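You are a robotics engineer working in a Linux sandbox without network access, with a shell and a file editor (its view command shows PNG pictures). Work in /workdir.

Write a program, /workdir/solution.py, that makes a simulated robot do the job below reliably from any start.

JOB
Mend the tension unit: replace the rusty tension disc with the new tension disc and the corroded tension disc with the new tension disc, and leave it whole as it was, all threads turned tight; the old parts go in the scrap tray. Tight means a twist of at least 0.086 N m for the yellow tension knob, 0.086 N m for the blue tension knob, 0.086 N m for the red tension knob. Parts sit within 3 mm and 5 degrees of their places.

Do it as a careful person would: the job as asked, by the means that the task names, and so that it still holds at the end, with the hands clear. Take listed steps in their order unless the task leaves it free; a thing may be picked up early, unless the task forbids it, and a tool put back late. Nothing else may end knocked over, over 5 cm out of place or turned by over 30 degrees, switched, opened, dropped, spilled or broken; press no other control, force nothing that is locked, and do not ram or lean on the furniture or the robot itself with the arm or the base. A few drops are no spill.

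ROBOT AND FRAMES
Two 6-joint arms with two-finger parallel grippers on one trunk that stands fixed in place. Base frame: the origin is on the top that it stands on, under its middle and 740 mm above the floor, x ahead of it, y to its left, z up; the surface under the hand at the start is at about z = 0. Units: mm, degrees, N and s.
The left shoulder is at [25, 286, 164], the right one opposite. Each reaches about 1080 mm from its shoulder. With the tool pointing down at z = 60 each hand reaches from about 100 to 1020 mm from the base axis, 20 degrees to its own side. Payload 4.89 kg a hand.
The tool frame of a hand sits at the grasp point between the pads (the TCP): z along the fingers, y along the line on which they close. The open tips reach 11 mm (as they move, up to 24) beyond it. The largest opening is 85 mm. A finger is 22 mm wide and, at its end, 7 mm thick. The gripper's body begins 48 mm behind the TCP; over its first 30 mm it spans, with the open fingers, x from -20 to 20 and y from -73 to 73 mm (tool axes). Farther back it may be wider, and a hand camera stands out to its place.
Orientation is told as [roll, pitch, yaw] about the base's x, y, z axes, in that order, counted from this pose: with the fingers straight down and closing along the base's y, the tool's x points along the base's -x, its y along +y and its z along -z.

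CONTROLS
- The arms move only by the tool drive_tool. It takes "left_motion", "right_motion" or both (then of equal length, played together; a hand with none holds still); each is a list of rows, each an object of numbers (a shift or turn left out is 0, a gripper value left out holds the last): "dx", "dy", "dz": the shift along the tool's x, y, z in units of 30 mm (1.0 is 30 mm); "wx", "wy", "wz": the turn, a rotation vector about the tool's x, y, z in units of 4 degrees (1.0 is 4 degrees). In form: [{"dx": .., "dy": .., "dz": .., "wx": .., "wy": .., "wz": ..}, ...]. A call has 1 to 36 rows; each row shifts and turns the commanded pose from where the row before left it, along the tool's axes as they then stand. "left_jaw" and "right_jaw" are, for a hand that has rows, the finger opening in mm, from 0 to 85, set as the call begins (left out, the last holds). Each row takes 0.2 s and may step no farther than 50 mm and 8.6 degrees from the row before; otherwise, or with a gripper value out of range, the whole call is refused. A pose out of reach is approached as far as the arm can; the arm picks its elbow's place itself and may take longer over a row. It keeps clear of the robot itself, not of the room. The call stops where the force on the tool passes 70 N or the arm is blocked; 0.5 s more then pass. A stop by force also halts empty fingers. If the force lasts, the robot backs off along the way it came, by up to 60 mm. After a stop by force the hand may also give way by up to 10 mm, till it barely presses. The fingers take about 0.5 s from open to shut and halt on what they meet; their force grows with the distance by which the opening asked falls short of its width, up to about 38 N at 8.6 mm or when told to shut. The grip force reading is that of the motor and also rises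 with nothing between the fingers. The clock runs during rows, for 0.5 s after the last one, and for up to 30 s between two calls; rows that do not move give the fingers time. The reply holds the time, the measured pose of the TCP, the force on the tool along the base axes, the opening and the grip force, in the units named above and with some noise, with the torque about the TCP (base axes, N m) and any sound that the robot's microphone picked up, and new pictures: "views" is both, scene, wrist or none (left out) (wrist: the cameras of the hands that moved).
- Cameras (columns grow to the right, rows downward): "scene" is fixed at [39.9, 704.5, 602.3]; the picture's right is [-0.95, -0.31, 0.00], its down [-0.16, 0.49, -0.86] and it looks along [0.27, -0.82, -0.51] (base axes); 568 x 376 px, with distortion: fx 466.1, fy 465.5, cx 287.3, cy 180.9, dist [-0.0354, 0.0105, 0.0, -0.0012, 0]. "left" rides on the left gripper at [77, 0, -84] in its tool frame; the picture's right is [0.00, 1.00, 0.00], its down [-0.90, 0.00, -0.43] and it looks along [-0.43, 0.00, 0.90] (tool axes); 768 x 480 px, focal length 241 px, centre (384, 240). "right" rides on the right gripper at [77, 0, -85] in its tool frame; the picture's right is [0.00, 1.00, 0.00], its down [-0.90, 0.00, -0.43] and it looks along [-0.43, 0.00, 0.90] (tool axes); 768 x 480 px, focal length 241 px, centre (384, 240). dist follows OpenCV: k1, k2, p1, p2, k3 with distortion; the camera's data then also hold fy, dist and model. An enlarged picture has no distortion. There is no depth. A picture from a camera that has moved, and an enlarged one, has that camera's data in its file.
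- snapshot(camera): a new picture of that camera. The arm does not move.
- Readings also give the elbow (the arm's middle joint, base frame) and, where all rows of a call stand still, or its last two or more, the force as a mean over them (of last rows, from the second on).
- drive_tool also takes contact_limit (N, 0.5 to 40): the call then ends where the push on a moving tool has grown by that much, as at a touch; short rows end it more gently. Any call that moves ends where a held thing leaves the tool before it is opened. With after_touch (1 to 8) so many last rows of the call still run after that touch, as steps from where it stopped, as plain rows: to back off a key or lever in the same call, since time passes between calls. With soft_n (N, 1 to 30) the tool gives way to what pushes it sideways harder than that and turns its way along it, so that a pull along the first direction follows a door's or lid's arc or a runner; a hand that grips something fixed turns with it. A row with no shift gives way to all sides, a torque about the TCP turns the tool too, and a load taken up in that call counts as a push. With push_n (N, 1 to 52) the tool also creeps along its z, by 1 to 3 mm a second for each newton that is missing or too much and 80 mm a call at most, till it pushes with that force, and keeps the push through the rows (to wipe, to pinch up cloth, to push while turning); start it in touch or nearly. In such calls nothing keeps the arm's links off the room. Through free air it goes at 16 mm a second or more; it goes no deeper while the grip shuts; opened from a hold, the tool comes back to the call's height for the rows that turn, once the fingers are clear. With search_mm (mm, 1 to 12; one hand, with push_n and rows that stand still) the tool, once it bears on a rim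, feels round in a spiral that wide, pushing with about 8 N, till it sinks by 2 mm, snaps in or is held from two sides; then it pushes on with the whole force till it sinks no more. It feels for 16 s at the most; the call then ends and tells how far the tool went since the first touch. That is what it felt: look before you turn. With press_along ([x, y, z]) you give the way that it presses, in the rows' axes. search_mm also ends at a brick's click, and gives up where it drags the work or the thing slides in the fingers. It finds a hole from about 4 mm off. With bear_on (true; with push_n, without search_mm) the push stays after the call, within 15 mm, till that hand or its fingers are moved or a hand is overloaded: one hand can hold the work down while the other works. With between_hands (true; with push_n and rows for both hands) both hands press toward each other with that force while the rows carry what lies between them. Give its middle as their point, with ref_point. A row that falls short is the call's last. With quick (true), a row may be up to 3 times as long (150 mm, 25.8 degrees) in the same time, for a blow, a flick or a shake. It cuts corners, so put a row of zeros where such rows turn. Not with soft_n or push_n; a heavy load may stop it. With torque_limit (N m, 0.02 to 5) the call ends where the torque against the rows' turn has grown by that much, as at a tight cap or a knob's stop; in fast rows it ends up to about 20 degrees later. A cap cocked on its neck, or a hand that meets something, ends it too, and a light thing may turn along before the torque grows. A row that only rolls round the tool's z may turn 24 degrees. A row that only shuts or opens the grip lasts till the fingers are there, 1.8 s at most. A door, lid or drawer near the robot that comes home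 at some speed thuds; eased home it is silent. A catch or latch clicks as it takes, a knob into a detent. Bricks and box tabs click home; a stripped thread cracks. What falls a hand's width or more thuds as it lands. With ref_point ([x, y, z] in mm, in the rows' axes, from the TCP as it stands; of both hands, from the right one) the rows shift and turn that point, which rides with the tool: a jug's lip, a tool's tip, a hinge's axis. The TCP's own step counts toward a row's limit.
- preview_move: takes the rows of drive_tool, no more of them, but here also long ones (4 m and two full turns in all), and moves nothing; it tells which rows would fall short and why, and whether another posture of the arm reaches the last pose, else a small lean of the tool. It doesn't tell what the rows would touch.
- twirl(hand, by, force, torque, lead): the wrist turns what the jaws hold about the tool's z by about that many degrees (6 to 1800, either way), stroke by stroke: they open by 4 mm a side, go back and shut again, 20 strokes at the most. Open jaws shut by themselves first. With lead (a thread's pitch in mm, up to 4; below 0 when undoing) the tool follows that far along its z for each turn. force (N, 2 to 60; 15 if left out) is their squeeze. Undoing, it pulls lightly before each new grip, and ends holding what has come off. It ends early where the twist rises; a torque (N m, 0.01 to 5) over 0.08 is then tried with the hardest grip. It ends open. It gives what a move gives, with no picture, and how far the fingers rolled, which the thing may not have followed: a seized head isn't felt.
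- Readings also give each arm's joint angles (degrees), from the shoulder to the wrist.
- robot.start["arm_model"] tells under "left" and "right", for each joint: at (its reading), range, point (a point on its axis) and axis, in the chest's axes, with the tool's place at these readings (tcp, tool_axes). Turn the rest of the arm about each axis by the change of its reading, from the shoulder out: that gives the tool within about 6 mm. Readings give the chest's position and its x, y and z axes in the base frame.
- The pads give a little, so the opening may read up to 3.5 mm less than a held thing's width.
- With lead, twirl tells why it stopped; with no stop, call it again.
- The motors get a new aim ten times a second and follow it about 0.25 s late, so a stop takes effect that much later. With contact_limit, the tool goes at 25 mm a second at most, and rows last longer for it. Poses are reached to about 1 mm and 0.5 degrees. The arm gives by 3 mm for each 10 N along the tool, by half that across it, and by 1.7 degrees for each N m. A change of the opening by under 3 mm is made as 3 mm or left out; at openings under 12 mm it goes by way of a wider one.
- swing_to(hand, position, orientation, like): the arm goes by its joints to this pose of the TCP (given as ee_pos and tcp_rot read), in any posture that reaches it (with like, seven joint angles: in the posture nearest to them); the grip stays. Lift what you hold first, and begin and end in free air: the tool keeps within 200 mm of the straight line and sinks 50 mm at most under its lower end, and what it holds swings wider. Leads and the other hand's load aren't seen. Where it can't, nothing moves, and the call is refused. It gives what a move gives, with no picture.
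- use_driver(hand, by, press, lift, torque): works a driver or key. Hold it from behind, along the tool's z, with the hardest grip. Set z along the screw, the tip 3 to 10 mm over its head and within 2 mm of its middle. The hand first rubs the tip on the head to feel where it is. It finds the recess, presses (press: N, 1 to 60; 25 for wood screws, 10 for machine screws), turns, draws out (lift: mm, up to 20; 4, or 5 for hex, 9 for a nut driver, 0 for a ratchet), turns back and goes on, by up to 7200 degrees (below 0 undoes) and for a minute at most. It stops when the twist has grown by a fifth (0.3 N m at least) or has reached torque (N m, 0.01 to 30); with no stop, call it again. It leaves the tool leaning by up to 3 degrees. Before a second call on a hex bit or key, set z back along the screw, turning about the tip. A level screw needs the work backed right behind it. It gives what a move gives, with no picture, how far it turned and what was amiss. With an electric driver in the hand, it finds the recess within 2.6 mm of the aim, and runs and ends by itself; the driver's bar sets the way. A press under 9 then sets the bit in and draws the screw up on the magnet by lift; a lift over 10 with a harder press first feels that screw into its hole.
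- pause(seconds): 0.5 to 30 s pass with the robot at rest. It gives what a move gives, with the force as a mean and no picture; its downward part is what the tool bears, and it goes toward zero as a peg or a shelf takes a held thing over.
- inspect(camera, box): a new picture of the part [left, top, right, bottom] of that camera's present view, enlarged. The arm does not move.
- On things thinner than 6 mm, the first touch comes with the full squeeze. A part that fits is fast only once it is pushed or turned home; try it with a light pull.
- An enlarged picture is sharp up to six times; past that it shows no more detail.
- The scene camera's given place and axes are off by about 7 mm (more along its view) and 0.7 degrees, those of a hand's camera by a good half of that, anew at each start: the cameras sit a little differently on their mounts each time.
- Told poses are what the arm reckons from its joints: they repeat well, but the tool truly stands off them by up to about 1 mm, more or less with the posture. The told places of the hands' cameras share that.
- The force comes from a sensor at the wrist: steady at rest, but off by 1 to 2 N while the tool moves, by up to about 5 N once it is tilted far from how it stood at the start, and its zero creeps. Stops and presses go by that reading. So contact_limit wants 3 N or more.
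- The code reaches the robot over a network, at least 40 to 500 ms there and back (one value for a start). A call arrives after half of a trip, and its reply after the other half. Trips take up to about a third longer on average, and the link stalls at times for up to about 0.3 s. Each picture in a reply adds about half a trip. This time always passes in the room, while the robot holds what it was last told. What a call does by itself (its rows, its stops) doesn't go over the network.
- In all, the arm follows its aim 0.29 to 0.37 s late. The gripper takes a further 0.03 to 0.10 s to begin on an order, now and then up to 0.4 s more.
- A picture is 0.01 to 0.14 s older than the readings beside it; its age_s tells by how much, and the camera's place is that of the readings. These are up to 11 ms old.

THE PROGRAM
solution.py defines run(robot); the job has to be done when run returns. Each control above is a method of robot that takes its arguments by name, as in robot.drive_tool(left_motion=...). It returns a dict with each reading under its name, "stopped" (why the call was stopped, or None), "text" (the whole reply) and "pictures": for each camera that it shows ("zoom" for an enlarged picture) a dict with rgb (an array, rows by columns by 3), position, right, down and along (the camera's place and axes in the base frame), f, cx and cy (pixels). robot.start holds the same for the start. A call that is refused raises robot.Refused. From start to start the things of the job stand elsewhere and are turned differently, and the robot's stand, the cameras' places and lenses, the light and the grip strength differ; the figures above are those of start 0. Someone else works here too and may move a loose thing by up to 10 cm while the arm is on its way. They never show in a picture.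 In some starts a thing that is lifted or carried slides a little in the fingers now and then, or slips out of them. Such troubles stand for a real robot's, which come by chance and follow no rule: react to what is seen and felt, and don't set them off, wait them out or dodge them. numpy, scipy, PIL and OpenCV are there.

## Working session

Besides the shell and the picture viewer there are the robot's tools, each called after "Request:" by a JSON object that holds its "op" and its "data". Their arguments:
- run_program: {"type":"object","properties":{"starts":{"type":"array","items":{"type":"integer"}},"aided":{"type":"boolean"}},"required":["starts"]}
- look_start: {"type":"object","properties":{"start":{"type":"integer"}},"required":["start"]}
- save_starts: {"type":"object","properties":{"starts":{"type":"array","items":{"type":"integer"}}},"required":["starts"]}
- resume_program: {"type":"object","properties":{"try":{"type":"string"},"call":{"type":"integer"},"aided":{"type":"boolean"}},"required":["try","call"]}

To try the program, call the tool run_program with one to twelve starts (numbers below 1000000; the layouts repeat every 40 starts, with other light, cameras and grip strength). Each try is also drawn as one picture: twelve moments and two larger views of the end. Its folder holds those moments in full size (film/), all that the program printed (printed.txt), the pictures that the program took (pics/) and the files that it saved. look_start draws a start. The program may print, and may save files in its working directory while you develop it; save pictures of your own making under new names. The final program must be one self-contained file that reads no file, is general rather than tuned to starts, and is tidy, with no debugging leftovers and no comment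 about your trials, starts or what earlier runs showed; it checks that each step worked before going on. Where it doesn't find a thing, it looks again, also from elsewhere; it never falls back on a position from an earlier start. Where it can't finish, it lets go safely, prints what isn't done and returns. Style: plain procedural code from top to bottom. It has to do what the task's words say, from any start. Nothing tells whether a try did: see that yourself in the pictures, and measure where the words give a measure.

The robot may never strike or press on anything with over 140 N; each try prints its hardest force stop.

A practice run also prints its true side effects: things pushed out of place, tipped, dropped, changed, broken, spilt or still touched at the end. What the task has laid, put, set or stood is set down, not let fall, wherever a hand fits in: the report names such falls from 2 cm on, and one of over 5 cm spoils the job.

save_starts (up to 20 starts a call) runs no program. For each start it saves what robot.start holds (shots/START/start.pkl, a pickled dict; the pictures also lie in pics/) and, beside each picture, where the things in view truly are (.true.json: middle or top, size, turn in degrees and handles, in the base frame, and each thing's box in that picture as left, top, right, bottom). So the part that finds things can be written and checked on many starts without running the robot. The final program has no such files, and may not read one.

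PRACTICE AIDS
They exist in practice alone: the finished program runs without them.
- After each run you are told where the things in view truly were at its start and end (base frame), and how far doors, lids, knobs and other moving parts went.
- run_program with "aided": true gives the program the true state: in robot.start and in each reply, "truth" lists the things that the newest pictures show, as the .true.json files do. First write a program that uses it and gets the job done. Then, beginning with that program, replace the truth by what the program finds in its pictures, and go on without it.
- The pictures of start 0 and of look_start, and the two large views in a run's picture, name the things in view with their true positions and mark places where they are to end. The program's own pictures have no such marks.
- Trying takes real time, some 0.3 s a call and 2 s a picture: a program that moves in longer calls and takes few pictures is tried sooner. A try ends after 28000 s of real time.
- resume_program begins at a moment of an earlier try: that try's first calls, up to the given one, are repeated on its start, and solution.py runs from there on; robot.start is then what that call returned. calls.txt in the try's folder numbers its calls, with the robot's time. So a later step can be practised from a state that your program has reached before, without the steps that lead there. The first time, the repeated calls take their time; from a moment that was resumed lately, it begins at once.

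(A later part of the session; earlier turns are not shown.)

Request:
{"op": "run_program", "data": {"starts": [1203,1328,1444,1571,1686,1792,1835,1950,2067,2181,2256,2373], "aided": false}}

```text
start 1203: the program ran to its end; ended at 1301 s after 682 calls; force stops 0; side effects: none; picture: runs/035_start1203/film.png
truly, at the start (base frame, mm): tension disc middle [420.0, -110.0, 23.0], turned -90.0 degrees; tension disc middle [320.0, 125.0, 59.0], turned -90.0 degrees; tension spring middle [320.0, 125.0, 70.0], turned -90.0 degrees; tension disc middle [320.0, 60.0, 55.0], turned -90.0 degrees; tension disc middle [320.0, 60.0, 59.0], turned -90.0 degrees; tension spring middle [320.0, 60.0, 70.0], turned -90.0 degrees; tension disc middle [420.0, -180.0, 23.0], turned -90.0 degrees; tension disc middle [320.0, -5.0, 59.0], turned -90.0 degrees; tension spring middle [320.0, -5.0, 70.0], turned -90.0 degrees; yellow tension knob middle [320.0, 125.0, 87.0], turned -90.0 degrees; blue tension knob middle [320.0, 60.0, 87.0], turned -90.0 degrees; red tension knob middle [320.0, -5.0, 87.0], turned -90.0 degrees; rusty tension disc middle [320.0, 125.0, 55.0], turned -90.0 degrees; corroded tension disc middle [320.0, -5.0, 55.0], turned -90.0 degrees; tray top [340.0, 275.0, 13.0], turned 0.0 degrees; tension unit leaflet middle [632.0, 130.0, 133.0], turned -89.0 degrees
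truly, at the end (base frame, mm): tension disc middle [320.0, 125.0, 55.0], turned -90.0 degrees; tension disc middle [320.0, 125.0, 59.0], turned -89.0 degrees; tension spring middle [321.0, 125.0, 70.0], turned -90.0 degrees; tension disc middle [320.0, 60.0, 55.0], turned -90.0 degrees; tension disc middle [320.0, 60.0, 59.0], turned -90.0 degrees; tension spring middle [320.0, 60.0, 70.0], turned -90.0 degrees; tension disc middle [320.0, -5.0, 55.0], turned -90.0 degrees; tension disc middle [320.0, -5.0, 59.0], turned -91.0 degrees; tension spring middle [320.0, -6.0, 70.0], turned -90.0 degrees; yellow tension knob middle [320.0, 125.0, 87.0], turned 121.0 degrees; blue tension knob middle [320.0, 60.0, 87.0], turned -93.0 degrees; red tension knob middle [320.0, -5.0, 87.0], turned 139.0 degrees; rusty tension disc middle [377.0, 275.0, 15.0], turned -90.0 degrees; corroded tension disc middle [340.0, 275.0, 15.0], turned -90.0 degrees; tray top [340.0, 275.0, 13.0], turned 0.0 degrees; tension bracket middle [320.0, 60.0, 50.0], turned -90.0 degrees
The rusty disc lies in the scrap tray.
The yellow knob holds a twist of 0.17 N m.
The corroded disc lies in the scrap tray.
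The red knob holds a twist of 0.17 N m.
The blue knob holds a twist of 0.17 N m.
The tension unit is mended.

start 1328: the program ran to its end; ended at 1116 s after 689 calls; force stops 0; side effects: none; picture: runs/035_start1328/film.png
truly, at the start (base frame, mm): tension disc middle [320.0, -160.0, 23.0], turned -90.0 degrees; tension disc middle [220.0, 75.0, 59.0], turned -90.0 degrees; tension spring middle [220.0, 75.0, 70.0], turned -90.0 degrees; tension disc middle [220.0, 10.0, 55.0], turned -90.0 degrees; tension disc middle [220.0, 10.0, 59.0], turned -90.0 degrees; tension spring middle [220.0, 10.0, 70.0], turned -90.0 degrees; tension disc middle [320.0, -230.0, 23.0], turned -90.0 degrees; tension disc middle [220.0, -55.0, 59.0], turned -90.0 degrees; tension spring middle [220.0, -55.0, 70.0], turned -90.0 degrees; yellow tension knob middle [220.0, 75.0, 87.0], turned -90.0 degrees; blue tension knob middle [220.0, 10.0, 87.0], turned -90.0 degrees; red tension knob middle [220.0, -55.0, 87.0], turned -90.0 degrees; rusty tension disc middle [220.0, 75.0, 55.0], turned -90.0 degrees; tray top [240.0, 225.0, 13.0], turned 0.0 degrees; tension unit leaflet middle [520.0, 82.0, 133.0], turned -88.0 degrees; scrap tray middle [240.0, 225.0, 20.0], turned 0.0 degrees
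truly, at the end (base frame, mm): tension disc middle [220.0, 74.0, 55.0], turned -90.0 degrees; tension disc middle [220.0, 74.0, 59.0], turned -90.0 degrees; tension spring middle [221.0, 75.0, 70.0], turned -90.0 degrees; tension disc middle [220.0, 9.0, 55.0], turned -90.0 degrees; tension disc middle [220.0, 9.0, 59.0], turned -90.0 degrees; tension spring middle [220.0, 9.0, 70.0], turned -90.0 degrees; tension disc middle [220.0, -55.0, 55.0], turned -90.0 degrees; tension disc middle [220.0, -55.0, 59.0], turned -90.0 degrees; tension spring middle [220.0, -56.0, 70.0], turned -90.0 degrees; yellow tension knob middle [220.0, 74.0, 87.0], turned 119.0 degrees; blue tension knob middle [220.0, 9.0, 87.0], turned -91.0 degrees; red tension knob middle [220.0, -56.0, 87.0], turned 136.0 degrees; rusty tension disc middle [274.0, 225.0, 15.0], turned -91.0 degrees; corroded tension disc middle [239.0, 225.0, 15.0], turned -90.0 degrees; tray top [240.0, 225.0, 13.0], turned 0.0 degrees; tension bracket middle [220.0, 9.0, 50.0], turned -90.0 degrees
The rusty disc lies in the scrap tray.
The yellow knob holds a twist of 0.17 N m.
The corroded disc lies in the scrap tray.
The red knob holds a twist of 0.17 N m.
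The blue knob holds a twist of 0.17 N m.
The tension unit is mended.

start 1444: the program ran to its end; ended at 1194 s after 694 calls; force stops 0; side effects: none; picture: runs/035_start1444/film.png
truly, at the start (base frame, mm): tension disc middle [370.0, -210.0, 23.0], turned -90.0 degrees; tension disc middle [270.0, 25.0, 59.0], turned -90.0 degrees; tension spring middle [270.0, 25.0, 70.0], turned -90.0 degrees; tension disc middle [270.0, -40.0, 59.0], turned -90.0 degrees; tension spring middle [270.0, -40.0, 70.0], turned -90.0 degrees; tension disc middle [370.0, -280.0, 23.0], turned -90.0 degrees; tension disc middle [270.0, -105.0, 59.0], turned -90.0 degrees; tension spring middle [270.0, -105.0, 70.0], turned -90.0 degrees; yellow tension knob middle [270.0, 25.0, 87.0], turned -90.0 degrees; blue tension knob middle [270.0, -40.0, 87.0], turned -90.0 degrees; red tension knob middle [270.0, -105.0, 87.0], turned -90.0 degrees; rusty tension disc middle [270.0, 25.0, 55.0], turned -90.0 degrees; tray top [290.0, 175.0, 13.0], turned 0.0 degrees; tension unit leaflet middle [584.0, 41.0, 133.0], turned -89.0 degrees; scrap tray middle [290.0, 175.0, 20.0], turned 0.0 degrees; repair board middle [310.0, -40.0, 15.0], turned -90.0 degrees
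truly, at the end (base frame, mm): tension disc middle [270.0, 25.0, 55.0], turned -90.0 degrees; tension disc middle [270.0, 25.0, 59.0], turned -91.0 degrees; tension spring middle [271.0, 25.0, 70.0], turned -90.0 degrees; tension disc middle [270.0, -40.0, 59.0], turned -90.0 degrees; tension spring middle [270.0, -40.0, 70.0], turned -90.0 degrees; tension disc middle [270.0, -105.0, 55.0], turned -90.0 degrees; tension disc middle [270.0, -105.0, 59.0], turned -90.0 degrees; tension spring middle [271.0, -105.0, 70.0], turned -90.0 degrees; yellow tension knob middle [270.0, 25.0, 87.0], turned 125.0 degrees; blue tension knob middle [270.0, -40.0, 87.0], turned -93.0 degrees; red tension knob middle [270.0, -105.0, 87.0], turned 147.0 degrees; rusty tension disc middle [327.0, 175.0, 15.0], turned -90.0 degrees; corroded tension disc middle [289.0, 175.0, 15.0], turned -90.0 degrees; tray top [290.0, 175.0, 13.0], turned 0.0 degrees; tension bracket middle [270.0, -40.0, 50.0], turned -90.0 degrees; repair board middle [310.0, -40.0, 15.0], turned -90.0 degrees
The rusty disc lies in the scrap tray.
The yellow knob holds a twist of 0.17 N m.
The corroded disc lies in the scrap tray.
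The red knob holds a twist of 0.17 N m.
The blue knob holds a twist of 0.17 N m.
The tension unit is mended.

start 1571: the program ran to its end; ended at 1279 s after 647 calls; force stops 0; side effects: none; picture: runs/035_start1571/film.png
truly, at the start (base frame, mm): tension disc middle [320.0, -160.0, 23.0], turned -90.0 degrees; tension disc middle [220.0, 75.0, 59.0], turned -90.0 degrees; tension spring middle [220.0, 75.0, 70.0], turned -90.0 degrees; tension disc middle [220.0, 10.0, 55.0], turned -90.0 degrees; tension disc middle [220.0, 10.0, 59.0], turned -90.0 degrees; tension spring middle [220.0, 10.0, 70.0], turned -90.0 degrees; tension disc middle [320.0, -230.0, 23.0], turned -90.0 degrees; tension disc middle [220.0, -55.0, 59.0], turned -90.0 degrees; tension spring middle [220.0, -55.0, 70.0], turned -90.0 degrees; yellow tension knob middle [220.0, 75.0, 87.0], turned -90.0 degrees; blue tension knob middle [220.0, 10.0, 87.0], turned -90.0 degrees; red tension knob middle [220.0, -55.0, 87.0], turned -90.0 degrees; rusty tension disc middle [220.0, 75.0, 55.0], turned -90.0 degrees; corroded tension disc middle [220.0, -55.0, 55.0], turned -90.0 degrees; tray top [240.0, 225.0, 13.0], turned 0.0 degrees; tension unit leaflet middle [540.0, 30.0, 133.0], turned -88.0 degrees
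truly, at the end (base frame, mm): tension disc middle [220.0, 76.0, 55.0], turned -94.0 degrees; tension disc middle [220.0, 76.0, 59.0], turned -90.0 degrees; tension spring middle [221.0, 75.0, 70.0], turned -90.0 degrees; tension disc middle [220.0, 10.0, 55.0], turned -90.0 degrees; tension disc middle [220.0, 10.0, 59.0], turned -90.0 degrees; tension spring middle [220.0, 10.0, 70.0], turned -90.0 degrees; tension disc middle [220.0, -55.0, 55.0], turned -90.0 degrees; tension disc middle [220.0, -54.0, 59.0], turned -90.0 degrees; tension spring middle [221.0, -54.0, 70.0], turned -90.0 degrees; yellow tension knob middle [220.0, 75.0, 87.0], turned 121.0 degrees; blue tension knob middle [220.0, 10.0, 87.0], turned -93.0 degrees; red tension knob middle [220.0, -55.0, 87.0], turned 136.0 degrees; rusty tension disc middle [278.0, 226.0, 15.0], turned -90.0 degrees; corroded tension disc middle [240.0, 225.0, 15.0], turned -90.0 degrees; tray top [240.0, 225.0, 13.0], turned 0.0 degrees; tension bracket middle [220.0, 10.0, 50.0], turned -90.0 degrees
The rusty disc lies in the scrap tray.
The yellow knob holds a twist of 0.17 N m.
The corroded disc lies in the scrap tray.
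The red knob holds a twist of 0.17 N m.
The blue knob holds a twist of 0.17 N m.
The tension unit is mended.

start 1686: the program ran to its end; ended at 1198 s after 758 calls; force stops 0; side effects: none; picture: runs/035_start1686/film.png
truly, at the start (base frame, mm): tension disc middle [320.0, -160.0, 23.0], turned -90.0 degrees; tension disc middle [220.0, 75.0, 59.0], turned -90.0 degrees; tension spring middle [220.0, 75.0, 70.0], turned -90.0 degrees; tension disc middle [220.0, 10.0, 55.0], turned -90.0 degrees; tension disc middle [220.0, 10.0, 59.0], turned -90.0 degrees; tension spring middle [220.0, 10.0, 70.0], turned -90.0 degrees; tension disc middle [320.0, -230.0, 23.0], turned -90.0 degrees; tension disc middle [220.0, -55.0, 59.0], turned -90.0 degrees; tension spring middle [220.0, -55.0, 70.0], turned -90.0 degrees; yellow tension knob middle [220.0, 75.0, 87.0], turned -90.0 degrees; blue tension knob middle [220.0, 10.0, 87.0], turned -90.0 degrees; red tension knob middle [220.0, -55.0, 87.0], turned -90.0 degrees; rusty tension disc middle [220.0, 75.0, 55.0], turned -90.0 degrees; tray top [240.0, 225.0, 13.0], turned 0.0 degrees; tension unit leaflet middle [541.0, 21.0, 133.0], turned -90.0 degrees; scrap tray middle [240.0, 225.0, 20.0], turned 0.0 degrees
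truly, at the end (base frame, mm): tension disc middle [219.0, 75.0, 55.0], turned -90.0 degrees; tension disc middle [219.0, 75.0, 59.0], turned -90.0 degrees; tension spring middle [220.0, 75.0, 70.0], turned -90.0 degrees; tension disc middle [219.0, 10.0, 55.0], turned -90.0 degrees; tension disc middle [219.0, 10.0, 59.0], turned -90.0 degrees; tension spring middle [219.0, 10.0, 70.0], turned -90.0 degrees; tension disc middle [219.0, -55.0, 55.0], turned -90.0 degrees; tension disc middle [220.0, -55.0, 59.0], turned -89.0 degrees; tension spring middle [220.0, -55.0, 70.0], turned -90.0 degrees; yellow tension knob middle [219.0, 75.0, 87.0], turned 123.0 degrees; blue tension knob middle [219.0, 10.0, 87.0], turned -101.0 degrees; red tension knob middle [219.0, -55.0, 87.0], turned 130.0 degrees; rusty tension disc middle [278.0, 224.0, 15.0], turned -90.0 degrees; corroded tension disc middle [236.0, 226.0, 15.0], turned -90.0 degrees; tray top [240.0, 225.0, 13.0], turned 0.0 degrees; tension bracket middle [219.0, 10.0, 50.0], turned -90.0 degrees
The rusty disc lies in the scrap tray.
The yellow knob holds a twist of 0.17 N m.
Looking again: the red post's upper disc is not where it was put.
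Looking again: the red post's upper disc is not where it was put.
The corroded disc lies in the scrap tray.
The red knob holds a twist of 0.17 N m.
The blue knob holds a twist of 0.17 N m.
The tension unit is mended.

start 1792: the program ran to its end; ended at 1214 s after 750 calls; force stops 0; side effects: none; picture: runs/035_start1792/film.png
truly, at the start (base frame, mm): tension disc middle [320.0, -210.0, 23.0], turned -90.0 degrees; tension disc middle [220.0, 25.0, 59.0], turned -90.0 degrees; tension spring middle [220.0, 25.0, 70.0], turned -90.0 degrees; tension disc middle [220.0, -40.0, 55.0], turned -90.0 degrees; tension disc middle [220.0, -40.0, 59.0], turned -90.0 degrees; tension spring middle [220.0, -40.0, 70.0], turned -90.0 degrees; tension disc middle [320.0, -280.0, 23.0], turned -90.0 degrees; tension disc middle [220.0, -105.0, 59.0], turned -90.0 degrees; tension spring middle [220.0, -105.0, 70.0], turned -90.0 degrees; yellow tension knob middle [220.0, 25.0, 87.0], turned -90.0 degrees; blue tension knob middle [220.0, -40.0, 87.0], turned -90.0 degrees; red tension knob middle [220.0, -105.0, 87.0], turned -90.0 degrees; rusty tension disc middle [220.0, 25.0, 55.0], turned -90.0 degrees; corroded tension disc middle [220.0, -105.0, 55.0], turned -90.0 degrees; tray top [240.0, 175.0, 13.0], turned 0.0 degrees; tension unit leaflet middle [516.0, -89.0, 133.0], turned -91.0 degrees
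truly, at the end (base frame, mm): tension disc middle [220.0, 25.0, 55.0], turned -90.0 degrees; tension disc middle [220.0, 25.0, 59.0], turned -90.0 degrees; tension spring middle [220.0, 26.0, 70.0], turned -90.0 degrees; tension disc middle [220.0, -40.0, 55.0], turned -90.0 degrees; tension disc middle [220.0, -40.0, 59.0], turned -90.0 degrees; tension spring middle [220.0, -40.0, 70.0], turned -90.0 degrees; tension disc middle [220.0, -104.0, 55.0], turned -90.0 degrees; tension disc middle [220.0, -104.0, 59.0], turned -90.0 degrees; tension spring middle [220.0, -104.0, 70.0], turned -89.0 degrees; yellow tension knob middle [220.0, 25.0, 87.0], turned 127.0 degrees; blue tension knob middle [220.0, -40.0, 87.0], turned -92.0 degrees; red tension knob middle [220.0, -105.0, 87.0], turned 137.0 degrees; rusty tension disc middle [279.0, 175.0, 15.0], turned -90.0 degrees; corroded tension disc middle [237.0, 177.0, 15.0], turned -90.0 degrees; tray top [240.0, 175.0, 13.0], turned 0.0 degrees; tension bracket middle [220.0, -40.0, 50.0], turned -90.0 degrees
The rusty disc lies in the scrap tray.
The yellow knob holds a twist of 0.17 N m.
The corroded disc lies in the scrap tray.
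Looking again: the red post's spring is not where it was.
The red knob holds a twist of 0.17 N m.
The blue knob holds a twist of 0.17 N m.
The tension unit is mended.

start 1835: the program ran to its end; ended at 1401 s after 756 calls; force stops 0; side effects: none; picture: runs/035_start1835/film.png
truly, at the start (base frame, mm): tension disc middle [320.0, -160.0, 23.0], turned -90.0 degrees; tension disc middle [220.0, 75.0, 59.0], turned -90.0 degrees; tension disc middle [220.0, 10.0, 59.0], turned -90.0 degrees; tension disc middle [320.0, -230.0, 23.0], turned -90.0 degrees; tension disc middle [220.0, -55.0, 59.0], turned -90.0 degrees; yellow tension knob middle [220.0, 75.0, 87.0], turned -90.0 degrees; blue tension knob middle [220.0, 10.0, 87.0], turned -90.0 degrees; red tension knob middle [220.0, -55.0, 87.0], turned -90.0 degrees; tray top [240.0, 225.0, 13.0], turned 0.0 degrees; tension unit leaflet middle [526.0, 0.0, 133.0], turned -91.0 degrees; repair board middle [260.0, 10.0, 15.0], turned -90.0 degrees; tension bracket middle [220.0, 10.0, 50.0], turned -90.0 degrees; scrap tray middle [240.0, 225.0, 20.0], turned 0.0 degrees
truly, at the end (base frame, mm): tension disc middle [219.0, 76.0, 55.0], turned -89.0 degrees; tension disc middle [220.0, 76.0, 59.0], turned -90.0 degrees; tension spring middle [220.0, 76.0, 70.0], turned -90.0 degrees; tension disc middle [220.0, 11.0, 59.0], turned -90.0 degrees; tension disc middle [220.0, -54.0, 55.0], turned -90.0 degrees; tension disc middle [220.0, -54.0, 59.0], turned -91.0 degrees; tension spring middle [220.0, -54.0, 70.0], turned -90.0 degrees; yellow tension knob middle [220.0, 76.0, 87.0], turned 122.0 degrees; blue tension knob middle [220.0, 11.0, 87.0], turned -92.0 degrees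; red tension knob middle [220.0, -54.0, 87.0], turned 137.0 degrees; rusty tension disc middle [276.0, 225.0, 15.0], turned -90.0 degrees; corroded tension disc middle [236.0, 225.0, 15.0], turned -90.0 degrees; tray top [240.0, 225.0, 13.0], turned 0.0 degrees; tension bracket middle [220.0, 11.0, 50.0], turned -90.0 degrees; repair board middle [260.0, 10.0, 15.0], turned -90.0 degrees; scrap tray middle [240.0, 225.0, 20.0], turned 0.0 degrees
The rusty disc lies in the scrap tray.
The yellow knob holds a twist of 0.17 N m.
The corroded disc lies in the scrap tray.
The red knob holds a twist of 0.17 N m.
The blue knob holds a twist of 0.17 N m.
The tension unit is mended.

start 1950: the program ran to its end; ended at 1157 s after 697 calls; force stops 0; side effects: none; picture: runs/035_start1950/film.png
truly, at the start (base frame, mm): tension disc middle [370.0, -60.0, 23.0], turned -90.0 degrees; tension disc middle [270.0, 175.0, 59.0], turned -90.0 degrees; tension spring middle [270.0, 175.0, 70.0], turned -90.0 degrees; tension disc middle [270.0, 110.0, 55.0], turned -90.0 degrees; tension disc middle [270.0, 110.0, 59.0], turned -90.0 degrees; tension spring middle [270.0, 110.0, 70.0], turned -90.0 degrees; tension disc middle [370.0, -130.0, 23.0], turned -90.0 degrees; tension disc middle [270.0, 45.0, 59.0], turned -90.0 degrees; tension spring middle [270.0, 45.0, 70.0], turned -90.0 degrees; yellow tension knob middle [270.0, 175.0, 87.0], turned -90.0 degrees; blue tension knob middle [270.0, 110.0, 87.0], turned -90.0 degrees; red tension knob middle [270.0, 45.0, 87.0], turned -90.0 degrees; rusty tension disc middle [270.0, 175.0, 55.0], turned -90.0 degrees; corroded tension disc middle [270.0, 45.0, 55.0], turned -90.0 degrees; tray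 top [290.0, 325.0, 13.0], turned 0.0 degrees; tension unit leaflet middle [571.0, 162.0, 133.0], turned -88.0 degrees
truly, at the end (base frame, mm): tension disc middle [270.0, 175.0, 55.0], turned -90.0 degrees; tension disc middle [270.0, 174.0, 59.0], turned -90.0 degrees; tension spring middle [270.0, 175.0, 70.0], turned -90.0 degrees; tension disc middle [270.0, 110.0, 59.0], turned -90.0 degrees; tension spring middle [270.0, 110.0, 70.0], turned -90.0 degrees; tension disc middle [270.0, 45.0, 55.0], turned -90.0 degrees; tension disc middle [270.0, 44.0, 59.0], turned -86.0 degrees; tension spring middle [270.0, 44.0, 70.0], turned -90.0 degrees; yellow tension knob middle [270.0, 175.0, 87.0], turned 126.0 degrees; blue tension knob middle [270.0, 110.0, 87.0], turned -91.0 degrees; red tension knob middle [270.0, 45.0, 87.0], turned 130.0 degrees; rusty tension disc middle [326.0, 324.0, 15.0], turned -90.0 degrees; corroded tension disc middle [288.0, 325.0, 15.0], turned -90.0 degrees; tray top [290.0, 325.0, 13.0], turned 0.0 degrees; tension bracket middle [270.0, 110.0, 50.0], turned -90.0 degrees; repair board middle [310.0, 110.0, 15.0], turned -90.0 degrees
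The rusty disc lies in the scrap tray.
The yellow knob holds a twist of 0.17 N m.
The corroded disc lies in the scrap tray.
Looking again: the red knob is not where it was.
The red knob holds a twist of 0.17 N m.
The blue knob holds a twist of 0.17 N m.
The tension unit is mended.

start 2067: the program ran to its end; ended at 1134 s after 716 calls; force stops 0; side effects: none; picture: runs/035_start2067/film.png
truly, at the start (base frame, mm): tension disc middle [320.0, -160.0, 23.0], turned -90.0 degrees; tension disc middle [220.0, 75.0, 59.0], turned -90.0 degrees; tension spring middle [220.0, 75.0, 70.0], turned -90.0 degrees; tension disc middle [220.0, 10.0, 59.0], turned -90.0 degrees; tension spring middle [220.0, 10.0, 70.0], turned -90.0 degrees; tension disc middle [320.0, -230.0, 23.0], turned -90.0 degrees; tension disc middle [220.0, -55.0, 59.0], turned -90.0 degrees; tension spring middle [220.0, -55.0, 70.0], turned -90.0 degrees; yellow tension knob middle [220.0, 75.0, 87.0], turned -90.0 degrees; blue tension knob middle [220.0, 10.0, 87.0], turned -90.0 degrees; red tension knob middle [220.0, -55.0, 87.0], turned -90.0 degrees; tray top [240.0, 225.0, 13.0], turned 0.0 degrees; tension unit leaflet middle [526.0, -30.0, 133.0], turned -92.0 degrees; scrap tray middle [240.0, 225.0, 20.0], turned 0.0 degrees; repair board middle [260.0, 10.0, 15.0], turned -90.0 degrees; tension bracket middle [220.0, 10.0, 50.0], turned -90.0 degrees
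truly, at the end (base frame, mm): tension disc middle [219.0, 75.0, 55.0], turned -90.0 degrees; tension disc middle [220.0, 75.0, 59.0], turned -90.0 degrees; tension spring middle [220.0, 75.0, 70.0], turned -90.0 degrees; tension disc middle [219.0, 10.0, 59.0], turned -90.0 degrees; tension spring middle [219.0, 10.0, 70.0], turned -90.0 degrees; tension disc middle [220.0, -55.0, 55.0], turned -90.0 degrees; tension disc middle [219.0, -55.0, 59.0], turned -90.0 degrees; tension spring middle [220.0, -55.0, 70.0], turned -90.0 degrees; yellow tension knob middle [219.0, 75.0, 87.0], turned 123.0 degrees; blue tension knob middle [219.0, 10.0, 87.0], turned -92.0 degrees; red tension knob middle [219.0, -55.0, 87.0], turned 138.0 degrees; rusty tension disc middle [277.0, 226.0, 15.0], turned -90.0 degrees; corroded tension disc middle [240.0, 225.0, 15.0], turned -90.0 degrees; tray top [240.0, 225.0, 13.0], turned 0.0 degrees; tension bracket middle [219.0, 10.0, 50.0], turned -90.0 degrees; repair board middle [260.0, 10.0, 15.0], turned -90.0 degrees
The rusty disc lies in the scrap tray.
The yellow knob holds a twist of 0.17 N m.
The corroded disc lies in the scrap tray.
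The red knob holds a twist of 0.17 N m.
The blue knob holds a twist of 0.17 N m.
The tension unit is mended.

start 2181: the program ran to its end; ended at 1301 s after 723 calls; force stops 0; side effects: none; picture: runs/035_start2181/film.png
truly, at the start (base frame, mm): tension disc middle [320.0, -160.0, 23.0], turned -90.0 degrees; tension disc middle [220.0, 75.0, 59.0], turned -90.0 degrees; tension disc middle [220.0, 10.0, 59.0], turned -90.0 degrees; tension disc middle [320.0, -230.0, 23.0], turned -90.0 degrees; tension disc middle [220.0, -55.0, 59.0], turned -90.0 degrees; yellow tension knob middle [220.0, 75.0, 87.0], turned -90.0 degrees; blue tension knob middle [220.0, 10.0, 87.0], turned -90.0 degrees; red tension knob middle [220.0, -55.0, 87.0], turned -90.0 degrees; tray top [240.0, 225.0, 13.0], turned 0.0 degrees; tension unit leaflet middle [531.0, -64.0, 133.0], turned -92.0 degrees
truly, at the end (base frame, mm): tension disc middle [220.0, 74.0, 55.0], turned -90.0 degrees; tension disc middle [220.0, 74.0, 59.0], turned -90.0 degrees; tension spring middle [221.0, 74.0, 70.0], turned -90.0 degrees; tension disc middle [220.0, 9.0, 59.0], turned -90.0 degrees; tension disc middle [220.0, -55.0, 55.0], turned -90.0 degrees; tension disc middle [220.0, -55.0, 59.0], turned -90.0 degrees; tension spring middle [220.0, -56.0, 70.0], turned -90.0 degrees; yellow tension knob middle [220.0, 74.0, 87.0], turned 116.0 degrees; blue tension knob middle [220.0, 9.0, 87.0], turned -93.0 degrees; red tension knob middle [220.0, -56.0, 87.0], turned 140.0 degrees; rusty tension disc middle [277.0, 224.0, 15.0], turned -90.0 degrees; corroded tension disc middle [239.0, 225.0, 15.0], turned -90.0 degrees; tray top [240.0, 225.0, 13.0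], turned 0.0 degrees; tension bracket middle [220.0, 9.0, 50.0], turned -90.0 degrees; repair board middle [260.0, 10.0, 15.0], turned -90.0 degrees; scrap tray middle [240.0, 225.0, 20.0], turned 0.0 degrees
The rusty disc lies in the scrap tray.
Looking again: the yellow knob is not where it was.
The yellow knob holds a twist of 0.17 N m.
The corroded disc lies in the scrap tray.
The red knob holds a twist of 0.17 N m.
The blue knob holds a twist of 0.17 N m.
The tension unit is mended.

start 2256: the program ran to its end; ended at 1197 s after 770 calls; force stops 0; side effects: none; picture: runs/035_start2256/film.png
truly, at the start (base frame, mm): tension disc middle [320.0, -110.0, 23.0], turned -90.0 degrees; tension disc middle [220.0, 125.0, 59.0], turned -90.0 degrees; tension disc middle [220.0, 60.0, 59.0], turned -90.0 degrees; tension disc middle [320.0, -180.0, 23.0], turned -90.0 degrees; tension disc middle [220.0, -5.0, 59.0], turned -90.0 degrees; yellow tension knob middle [220.0, 125.0, 87.0], turned -90.0 degrees; blue tension knob middle [220.0, 60.0, 87.0], turned -90.0 degrees; red tension knob middle [220.0, -5.0, 87.0], turned -90.0 degrees; tray top [240.0, 275.0, 13.0], turned 0.0 degrees; tension unit leaflet middle [522.0, 182.0, 133.0], turned -89.0 degrees; scrap tray middle [240.0, 275.0, 20.0], turned 0.0 degrees; repair board middle [260.0, 60.0, 15.0], turned -90.0 degrees
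truly, at the end (base frame, mm): tension disc middle [220.0, 124.0, 55.0], turned -90.0 degrees; tension disc middle [220.0, 124.0, 59.0], turned 155.0 degrees; tension spring middle [220.0, 124.0, 70.0], turned -88.0 degrees; tension disc middle [220.0, 59.0, 59.0], turned -90.0 degrees; tension disc middle [220.0, -6.0, 55.0], turned -90.0 degrees; tension disc middle [220.0, -6.0, 59.0], turned -90.0 degrees; tension spring middle [221.0, -6.0, 70.0], turned -90.0 degrees; yellow tension knob middle [220.0, 124.0, 87.0], turned 118.0 degrees; blue tension knob middle [220.0, 59.0, 87.0], turned -92.0 degrees; red tension knob middle [220.0, -6.0, 87.0], turned 120.0 degrees; rusty tension disc middle [278.0, 274.0, 15.0], turned -90.0 degrees; corroded tension disc middle [240.0, 275.0, 15.0], turned -90.0 degrees; tray top [240.0, 275.0, 13.0], turned 0.0 degrees; tension bracket middle [220.0, 59.0, 50.0], turned -90.0 degrees; repair board middle [260.0, 60.0, 15.0], turned -90.0 degrees; scrap tray middle [240.0, 275.0, 20.0], turned 0.0 degrees
Looking again: the yellow post's upper disc has slipped out of the fingers.
The rusty disc lies in the scrap tray.
Looking again: the yellow post's spring is not where it was.
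The yellow knob holds a twist of 0.17 N m.
Looking again: the red knob has slipped out of the fingers.
The corroded disc lies in the scrap tray.
The red knob holds a twist of 0.17 N m.
The blue knob holds a twist of 0.17 N m.
The tension unit is mended.

start 2373: the program ran to its end; ended at 1242 s after 741 calls; force stops 0; side effects: none; picture: runs/035_start2373/film.png
truly, at the start (base frame, mm): tension disc middle [370.0, -210.0, 23.0], turned -90.0 degrees; tension disc middle [270.0, 25.0, 59.0], turned -90.0 degrees; tension spring middle [270.0, 25.0, 70.0], turned -90.0 degrees; tension disc middle [270.0, -40.0, 55.0], turned -90.0 degrees; tension disc middle [270.0, -40.0, 59.0], turned -90.0 degrees; tension spring middle [270.0, -40.0, 70.0], turned -90.0 degrees; tension disc middle [370.0, -280.0, 23.0], turned -90.0 degrees; tension disc middle [270.0, -105.0, 59.0], turned -90.0 degrees; tension spring middle [270.0, -105.0, 70.0], turned -90.0 degrees; yellow tension knob middle [270.0, 25.0, 87.0], turned -90.0 degrees; blue tension knob middle [270.0, -40.0, 87.0], turned -90.0 degrees; red tension knob middle [270.0, -105.0, 87.0], turned -90.0 degrees; corroded tension disc middle [270.0, -105.0, 55.0], turned -90.0 degrees; tray top [290.0, 175.0, 13.0], turned 0.0 degrees; tension unit leaflet middle [572.0, 18.0, 133.0], turned -93.0 degrees; scrap tray middle [290.0, 175.0, 20.0], turned 0.0 degrees
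truly, at the end (base frame, mm): tension disc middle [269.0, 25.0, 55.0], turned -118.0 degrees; tension disc middle [269.0, 26.0, 59.0], turned -90.0 degrees; tension spring middle [270.0, 26.0, 70.0], turned -90.0 degrees; tension disc middle [269.0, -40.0, 55.0], turned -90.0 degrees; tension disc middle [269.0, -40.0, 59.0], turned -90.0 degrees; tension spring middle [269.0, -40.0, 70.0], turned -90.0 degrees; tension disc middle [269.0, -105.0, 55.0], turned -90.0 degrees; tension disc middle [270.0, -105.0, 59.0], turned -90.0 degrees; tension spring middle [270.0, -104.0, 70.0], turned -90.0 degrees; yellow tension knob middle [269.0, 25.0, 87.0], turned 134.0 degrees; blue tension knob middle [269.0, -40.0, 87.0], turned -95.0 degrees; red tension knob middle [269.0, -105.0, 87.0], turned 141.0 degrees; rusty tension disc middle [327.0, 175.0, 15.0], turned -90.0 degrees; corroded tension disc middle [282.0, 175.0, 15.0], turned -89.0 degrees; tray top [290.0, 175.0, 13.0], turned 0.0 degrees; tension bracket middle [269.0, -40.0, 50.0], turned -90.0 degrees
The rusty disc lies in the scrap tray.
The yellow knob holds a twist of 0.17 N m.
The corroded disc lies in the scrap tray.
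The red knob holds a twist of 0.17 N m.
The blue knob holds a twist of 0.17 N m.
The tension unit is mended.
```

```bash
cd /workdir && md5sum solution.py runs/035_start*/solution.py | awk '{print $1}' | sort | uniq -c && python3 - <<'E'
import cv2,numpy as np,glob
ims=[]
for d in sorted(glob.glob('runs/035_start*')):
    fs=sorted(glob.glob(d+'/film/*'))
    im=cv2.imread(d+'/film.png')[600:,:640]
    im=cv2.resize(im,(512,320),interpolation=cv2.INTER_AREA)
    cv2.putText(im,d.split('start')[1],(6,24),0,0.8,(0,0,255),2)
    ims.append(im)
print([f.split('/')[-1] for f in fs])
cv2.imwrite('v/end035.png',np.vstack([np.hstack(ims[i:i+3]) for i in range(0,12,3)]))
ims=[]
for d in sorted(glob.glob('runs/035_start*')):
    f=sorted(glob.glob(d+'/film/*'))[-1]
    im=cv2.resize(cv2.imread(f),(568,376))
    cv2.putText(im,d.split('start')[1],(6,50),0,0.8,(0,0,255),2)
    ims.append(im)
cv2.imwrite('v/end035b.png',np.vstack([np.hstack(ims[i:i+3]) for i in range(0,12,3)]))
E
```

```text
     13 83c93c5ce1e0071071475ca1b07cd802
['00_0s.png', '01_50s.png', '02_85s.png', '03_139s.png', '04_201s.png', '05_311s.png', '06_429s.png', '07_625s.png', '08_734s.png', '09_905s.png', '10_1058s.png', '11_1242s.png']
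```

View /workdir/v/end035b.png

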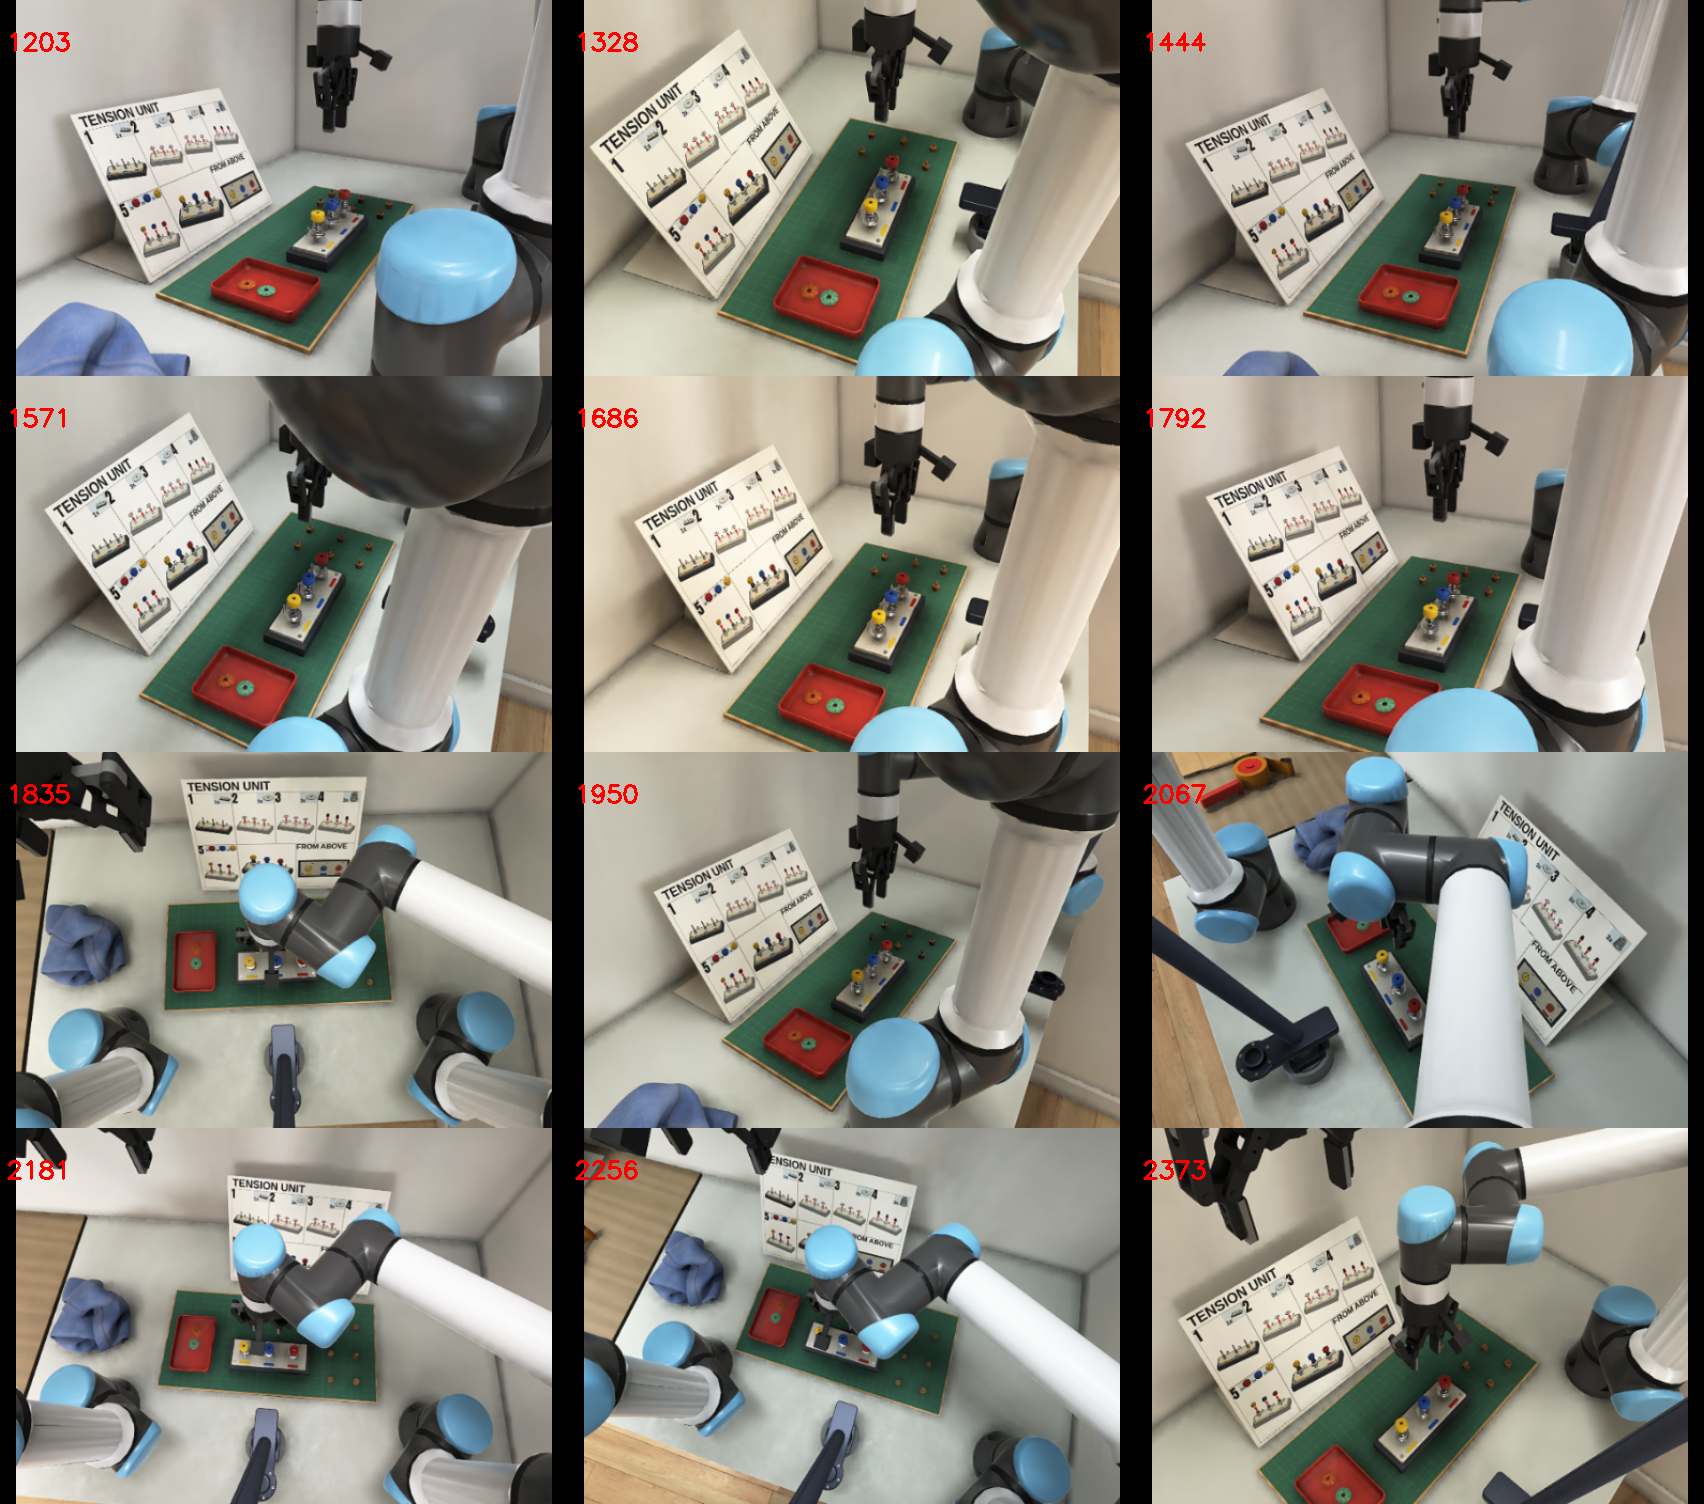

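```bash
cd /workdir && python3 - <<'E'
import cv2,numpy as np,glob,json
fs=sorted(glob.glob('runs/035_start1686/pics/*_zoom.png'))
ns=[int(f.split('/')[-1][:3]) for f in fs]
print(ns)
sel=[f for f,n in zip(fs,ns) if 470<n<640][:30]
ims=[]
for f in sel:
    im=cv2.resize(cv2.imread(f),(320,200),interpolation=cv2.INTER_AREA)
    cv2.putText(im,f.split('/')[-1][:3],(4,20),0,0.7,(0,0,255),2); ims.append(im)
while len(ims)%5: ims.append(ims[0]*0)
cv2.imwrite('v/m1686.png',np.vstack([np.hstack(ims[i:i+5]) for i in range(0,len(ims),5)]))
E
```

```text
[8, 9, 10, 14, 15, 16, 20, 21, 22, 26, 27, 28, 32, 33, 34, 44, 45, 46, 52, 53, 54, 60, 61, 62, 67, 72, 76, 83, 84, 86, 87, 88, 99, 168, 175, 199, 206, 223, 229, 250, 257, 258, 263, 275, 295, 312, 324, 336, 354, 368, 427, 430, 431, 432, 441, 492, 499, 516, 522, 539, 545, 548, 549, 552, 554, 565, 571, 574, 575, 578, 580, 595, 601, 619, 625, 626, 631, 645, 656, 674, 693, 710, 727, 742, 800, 803, 804, 805]
```

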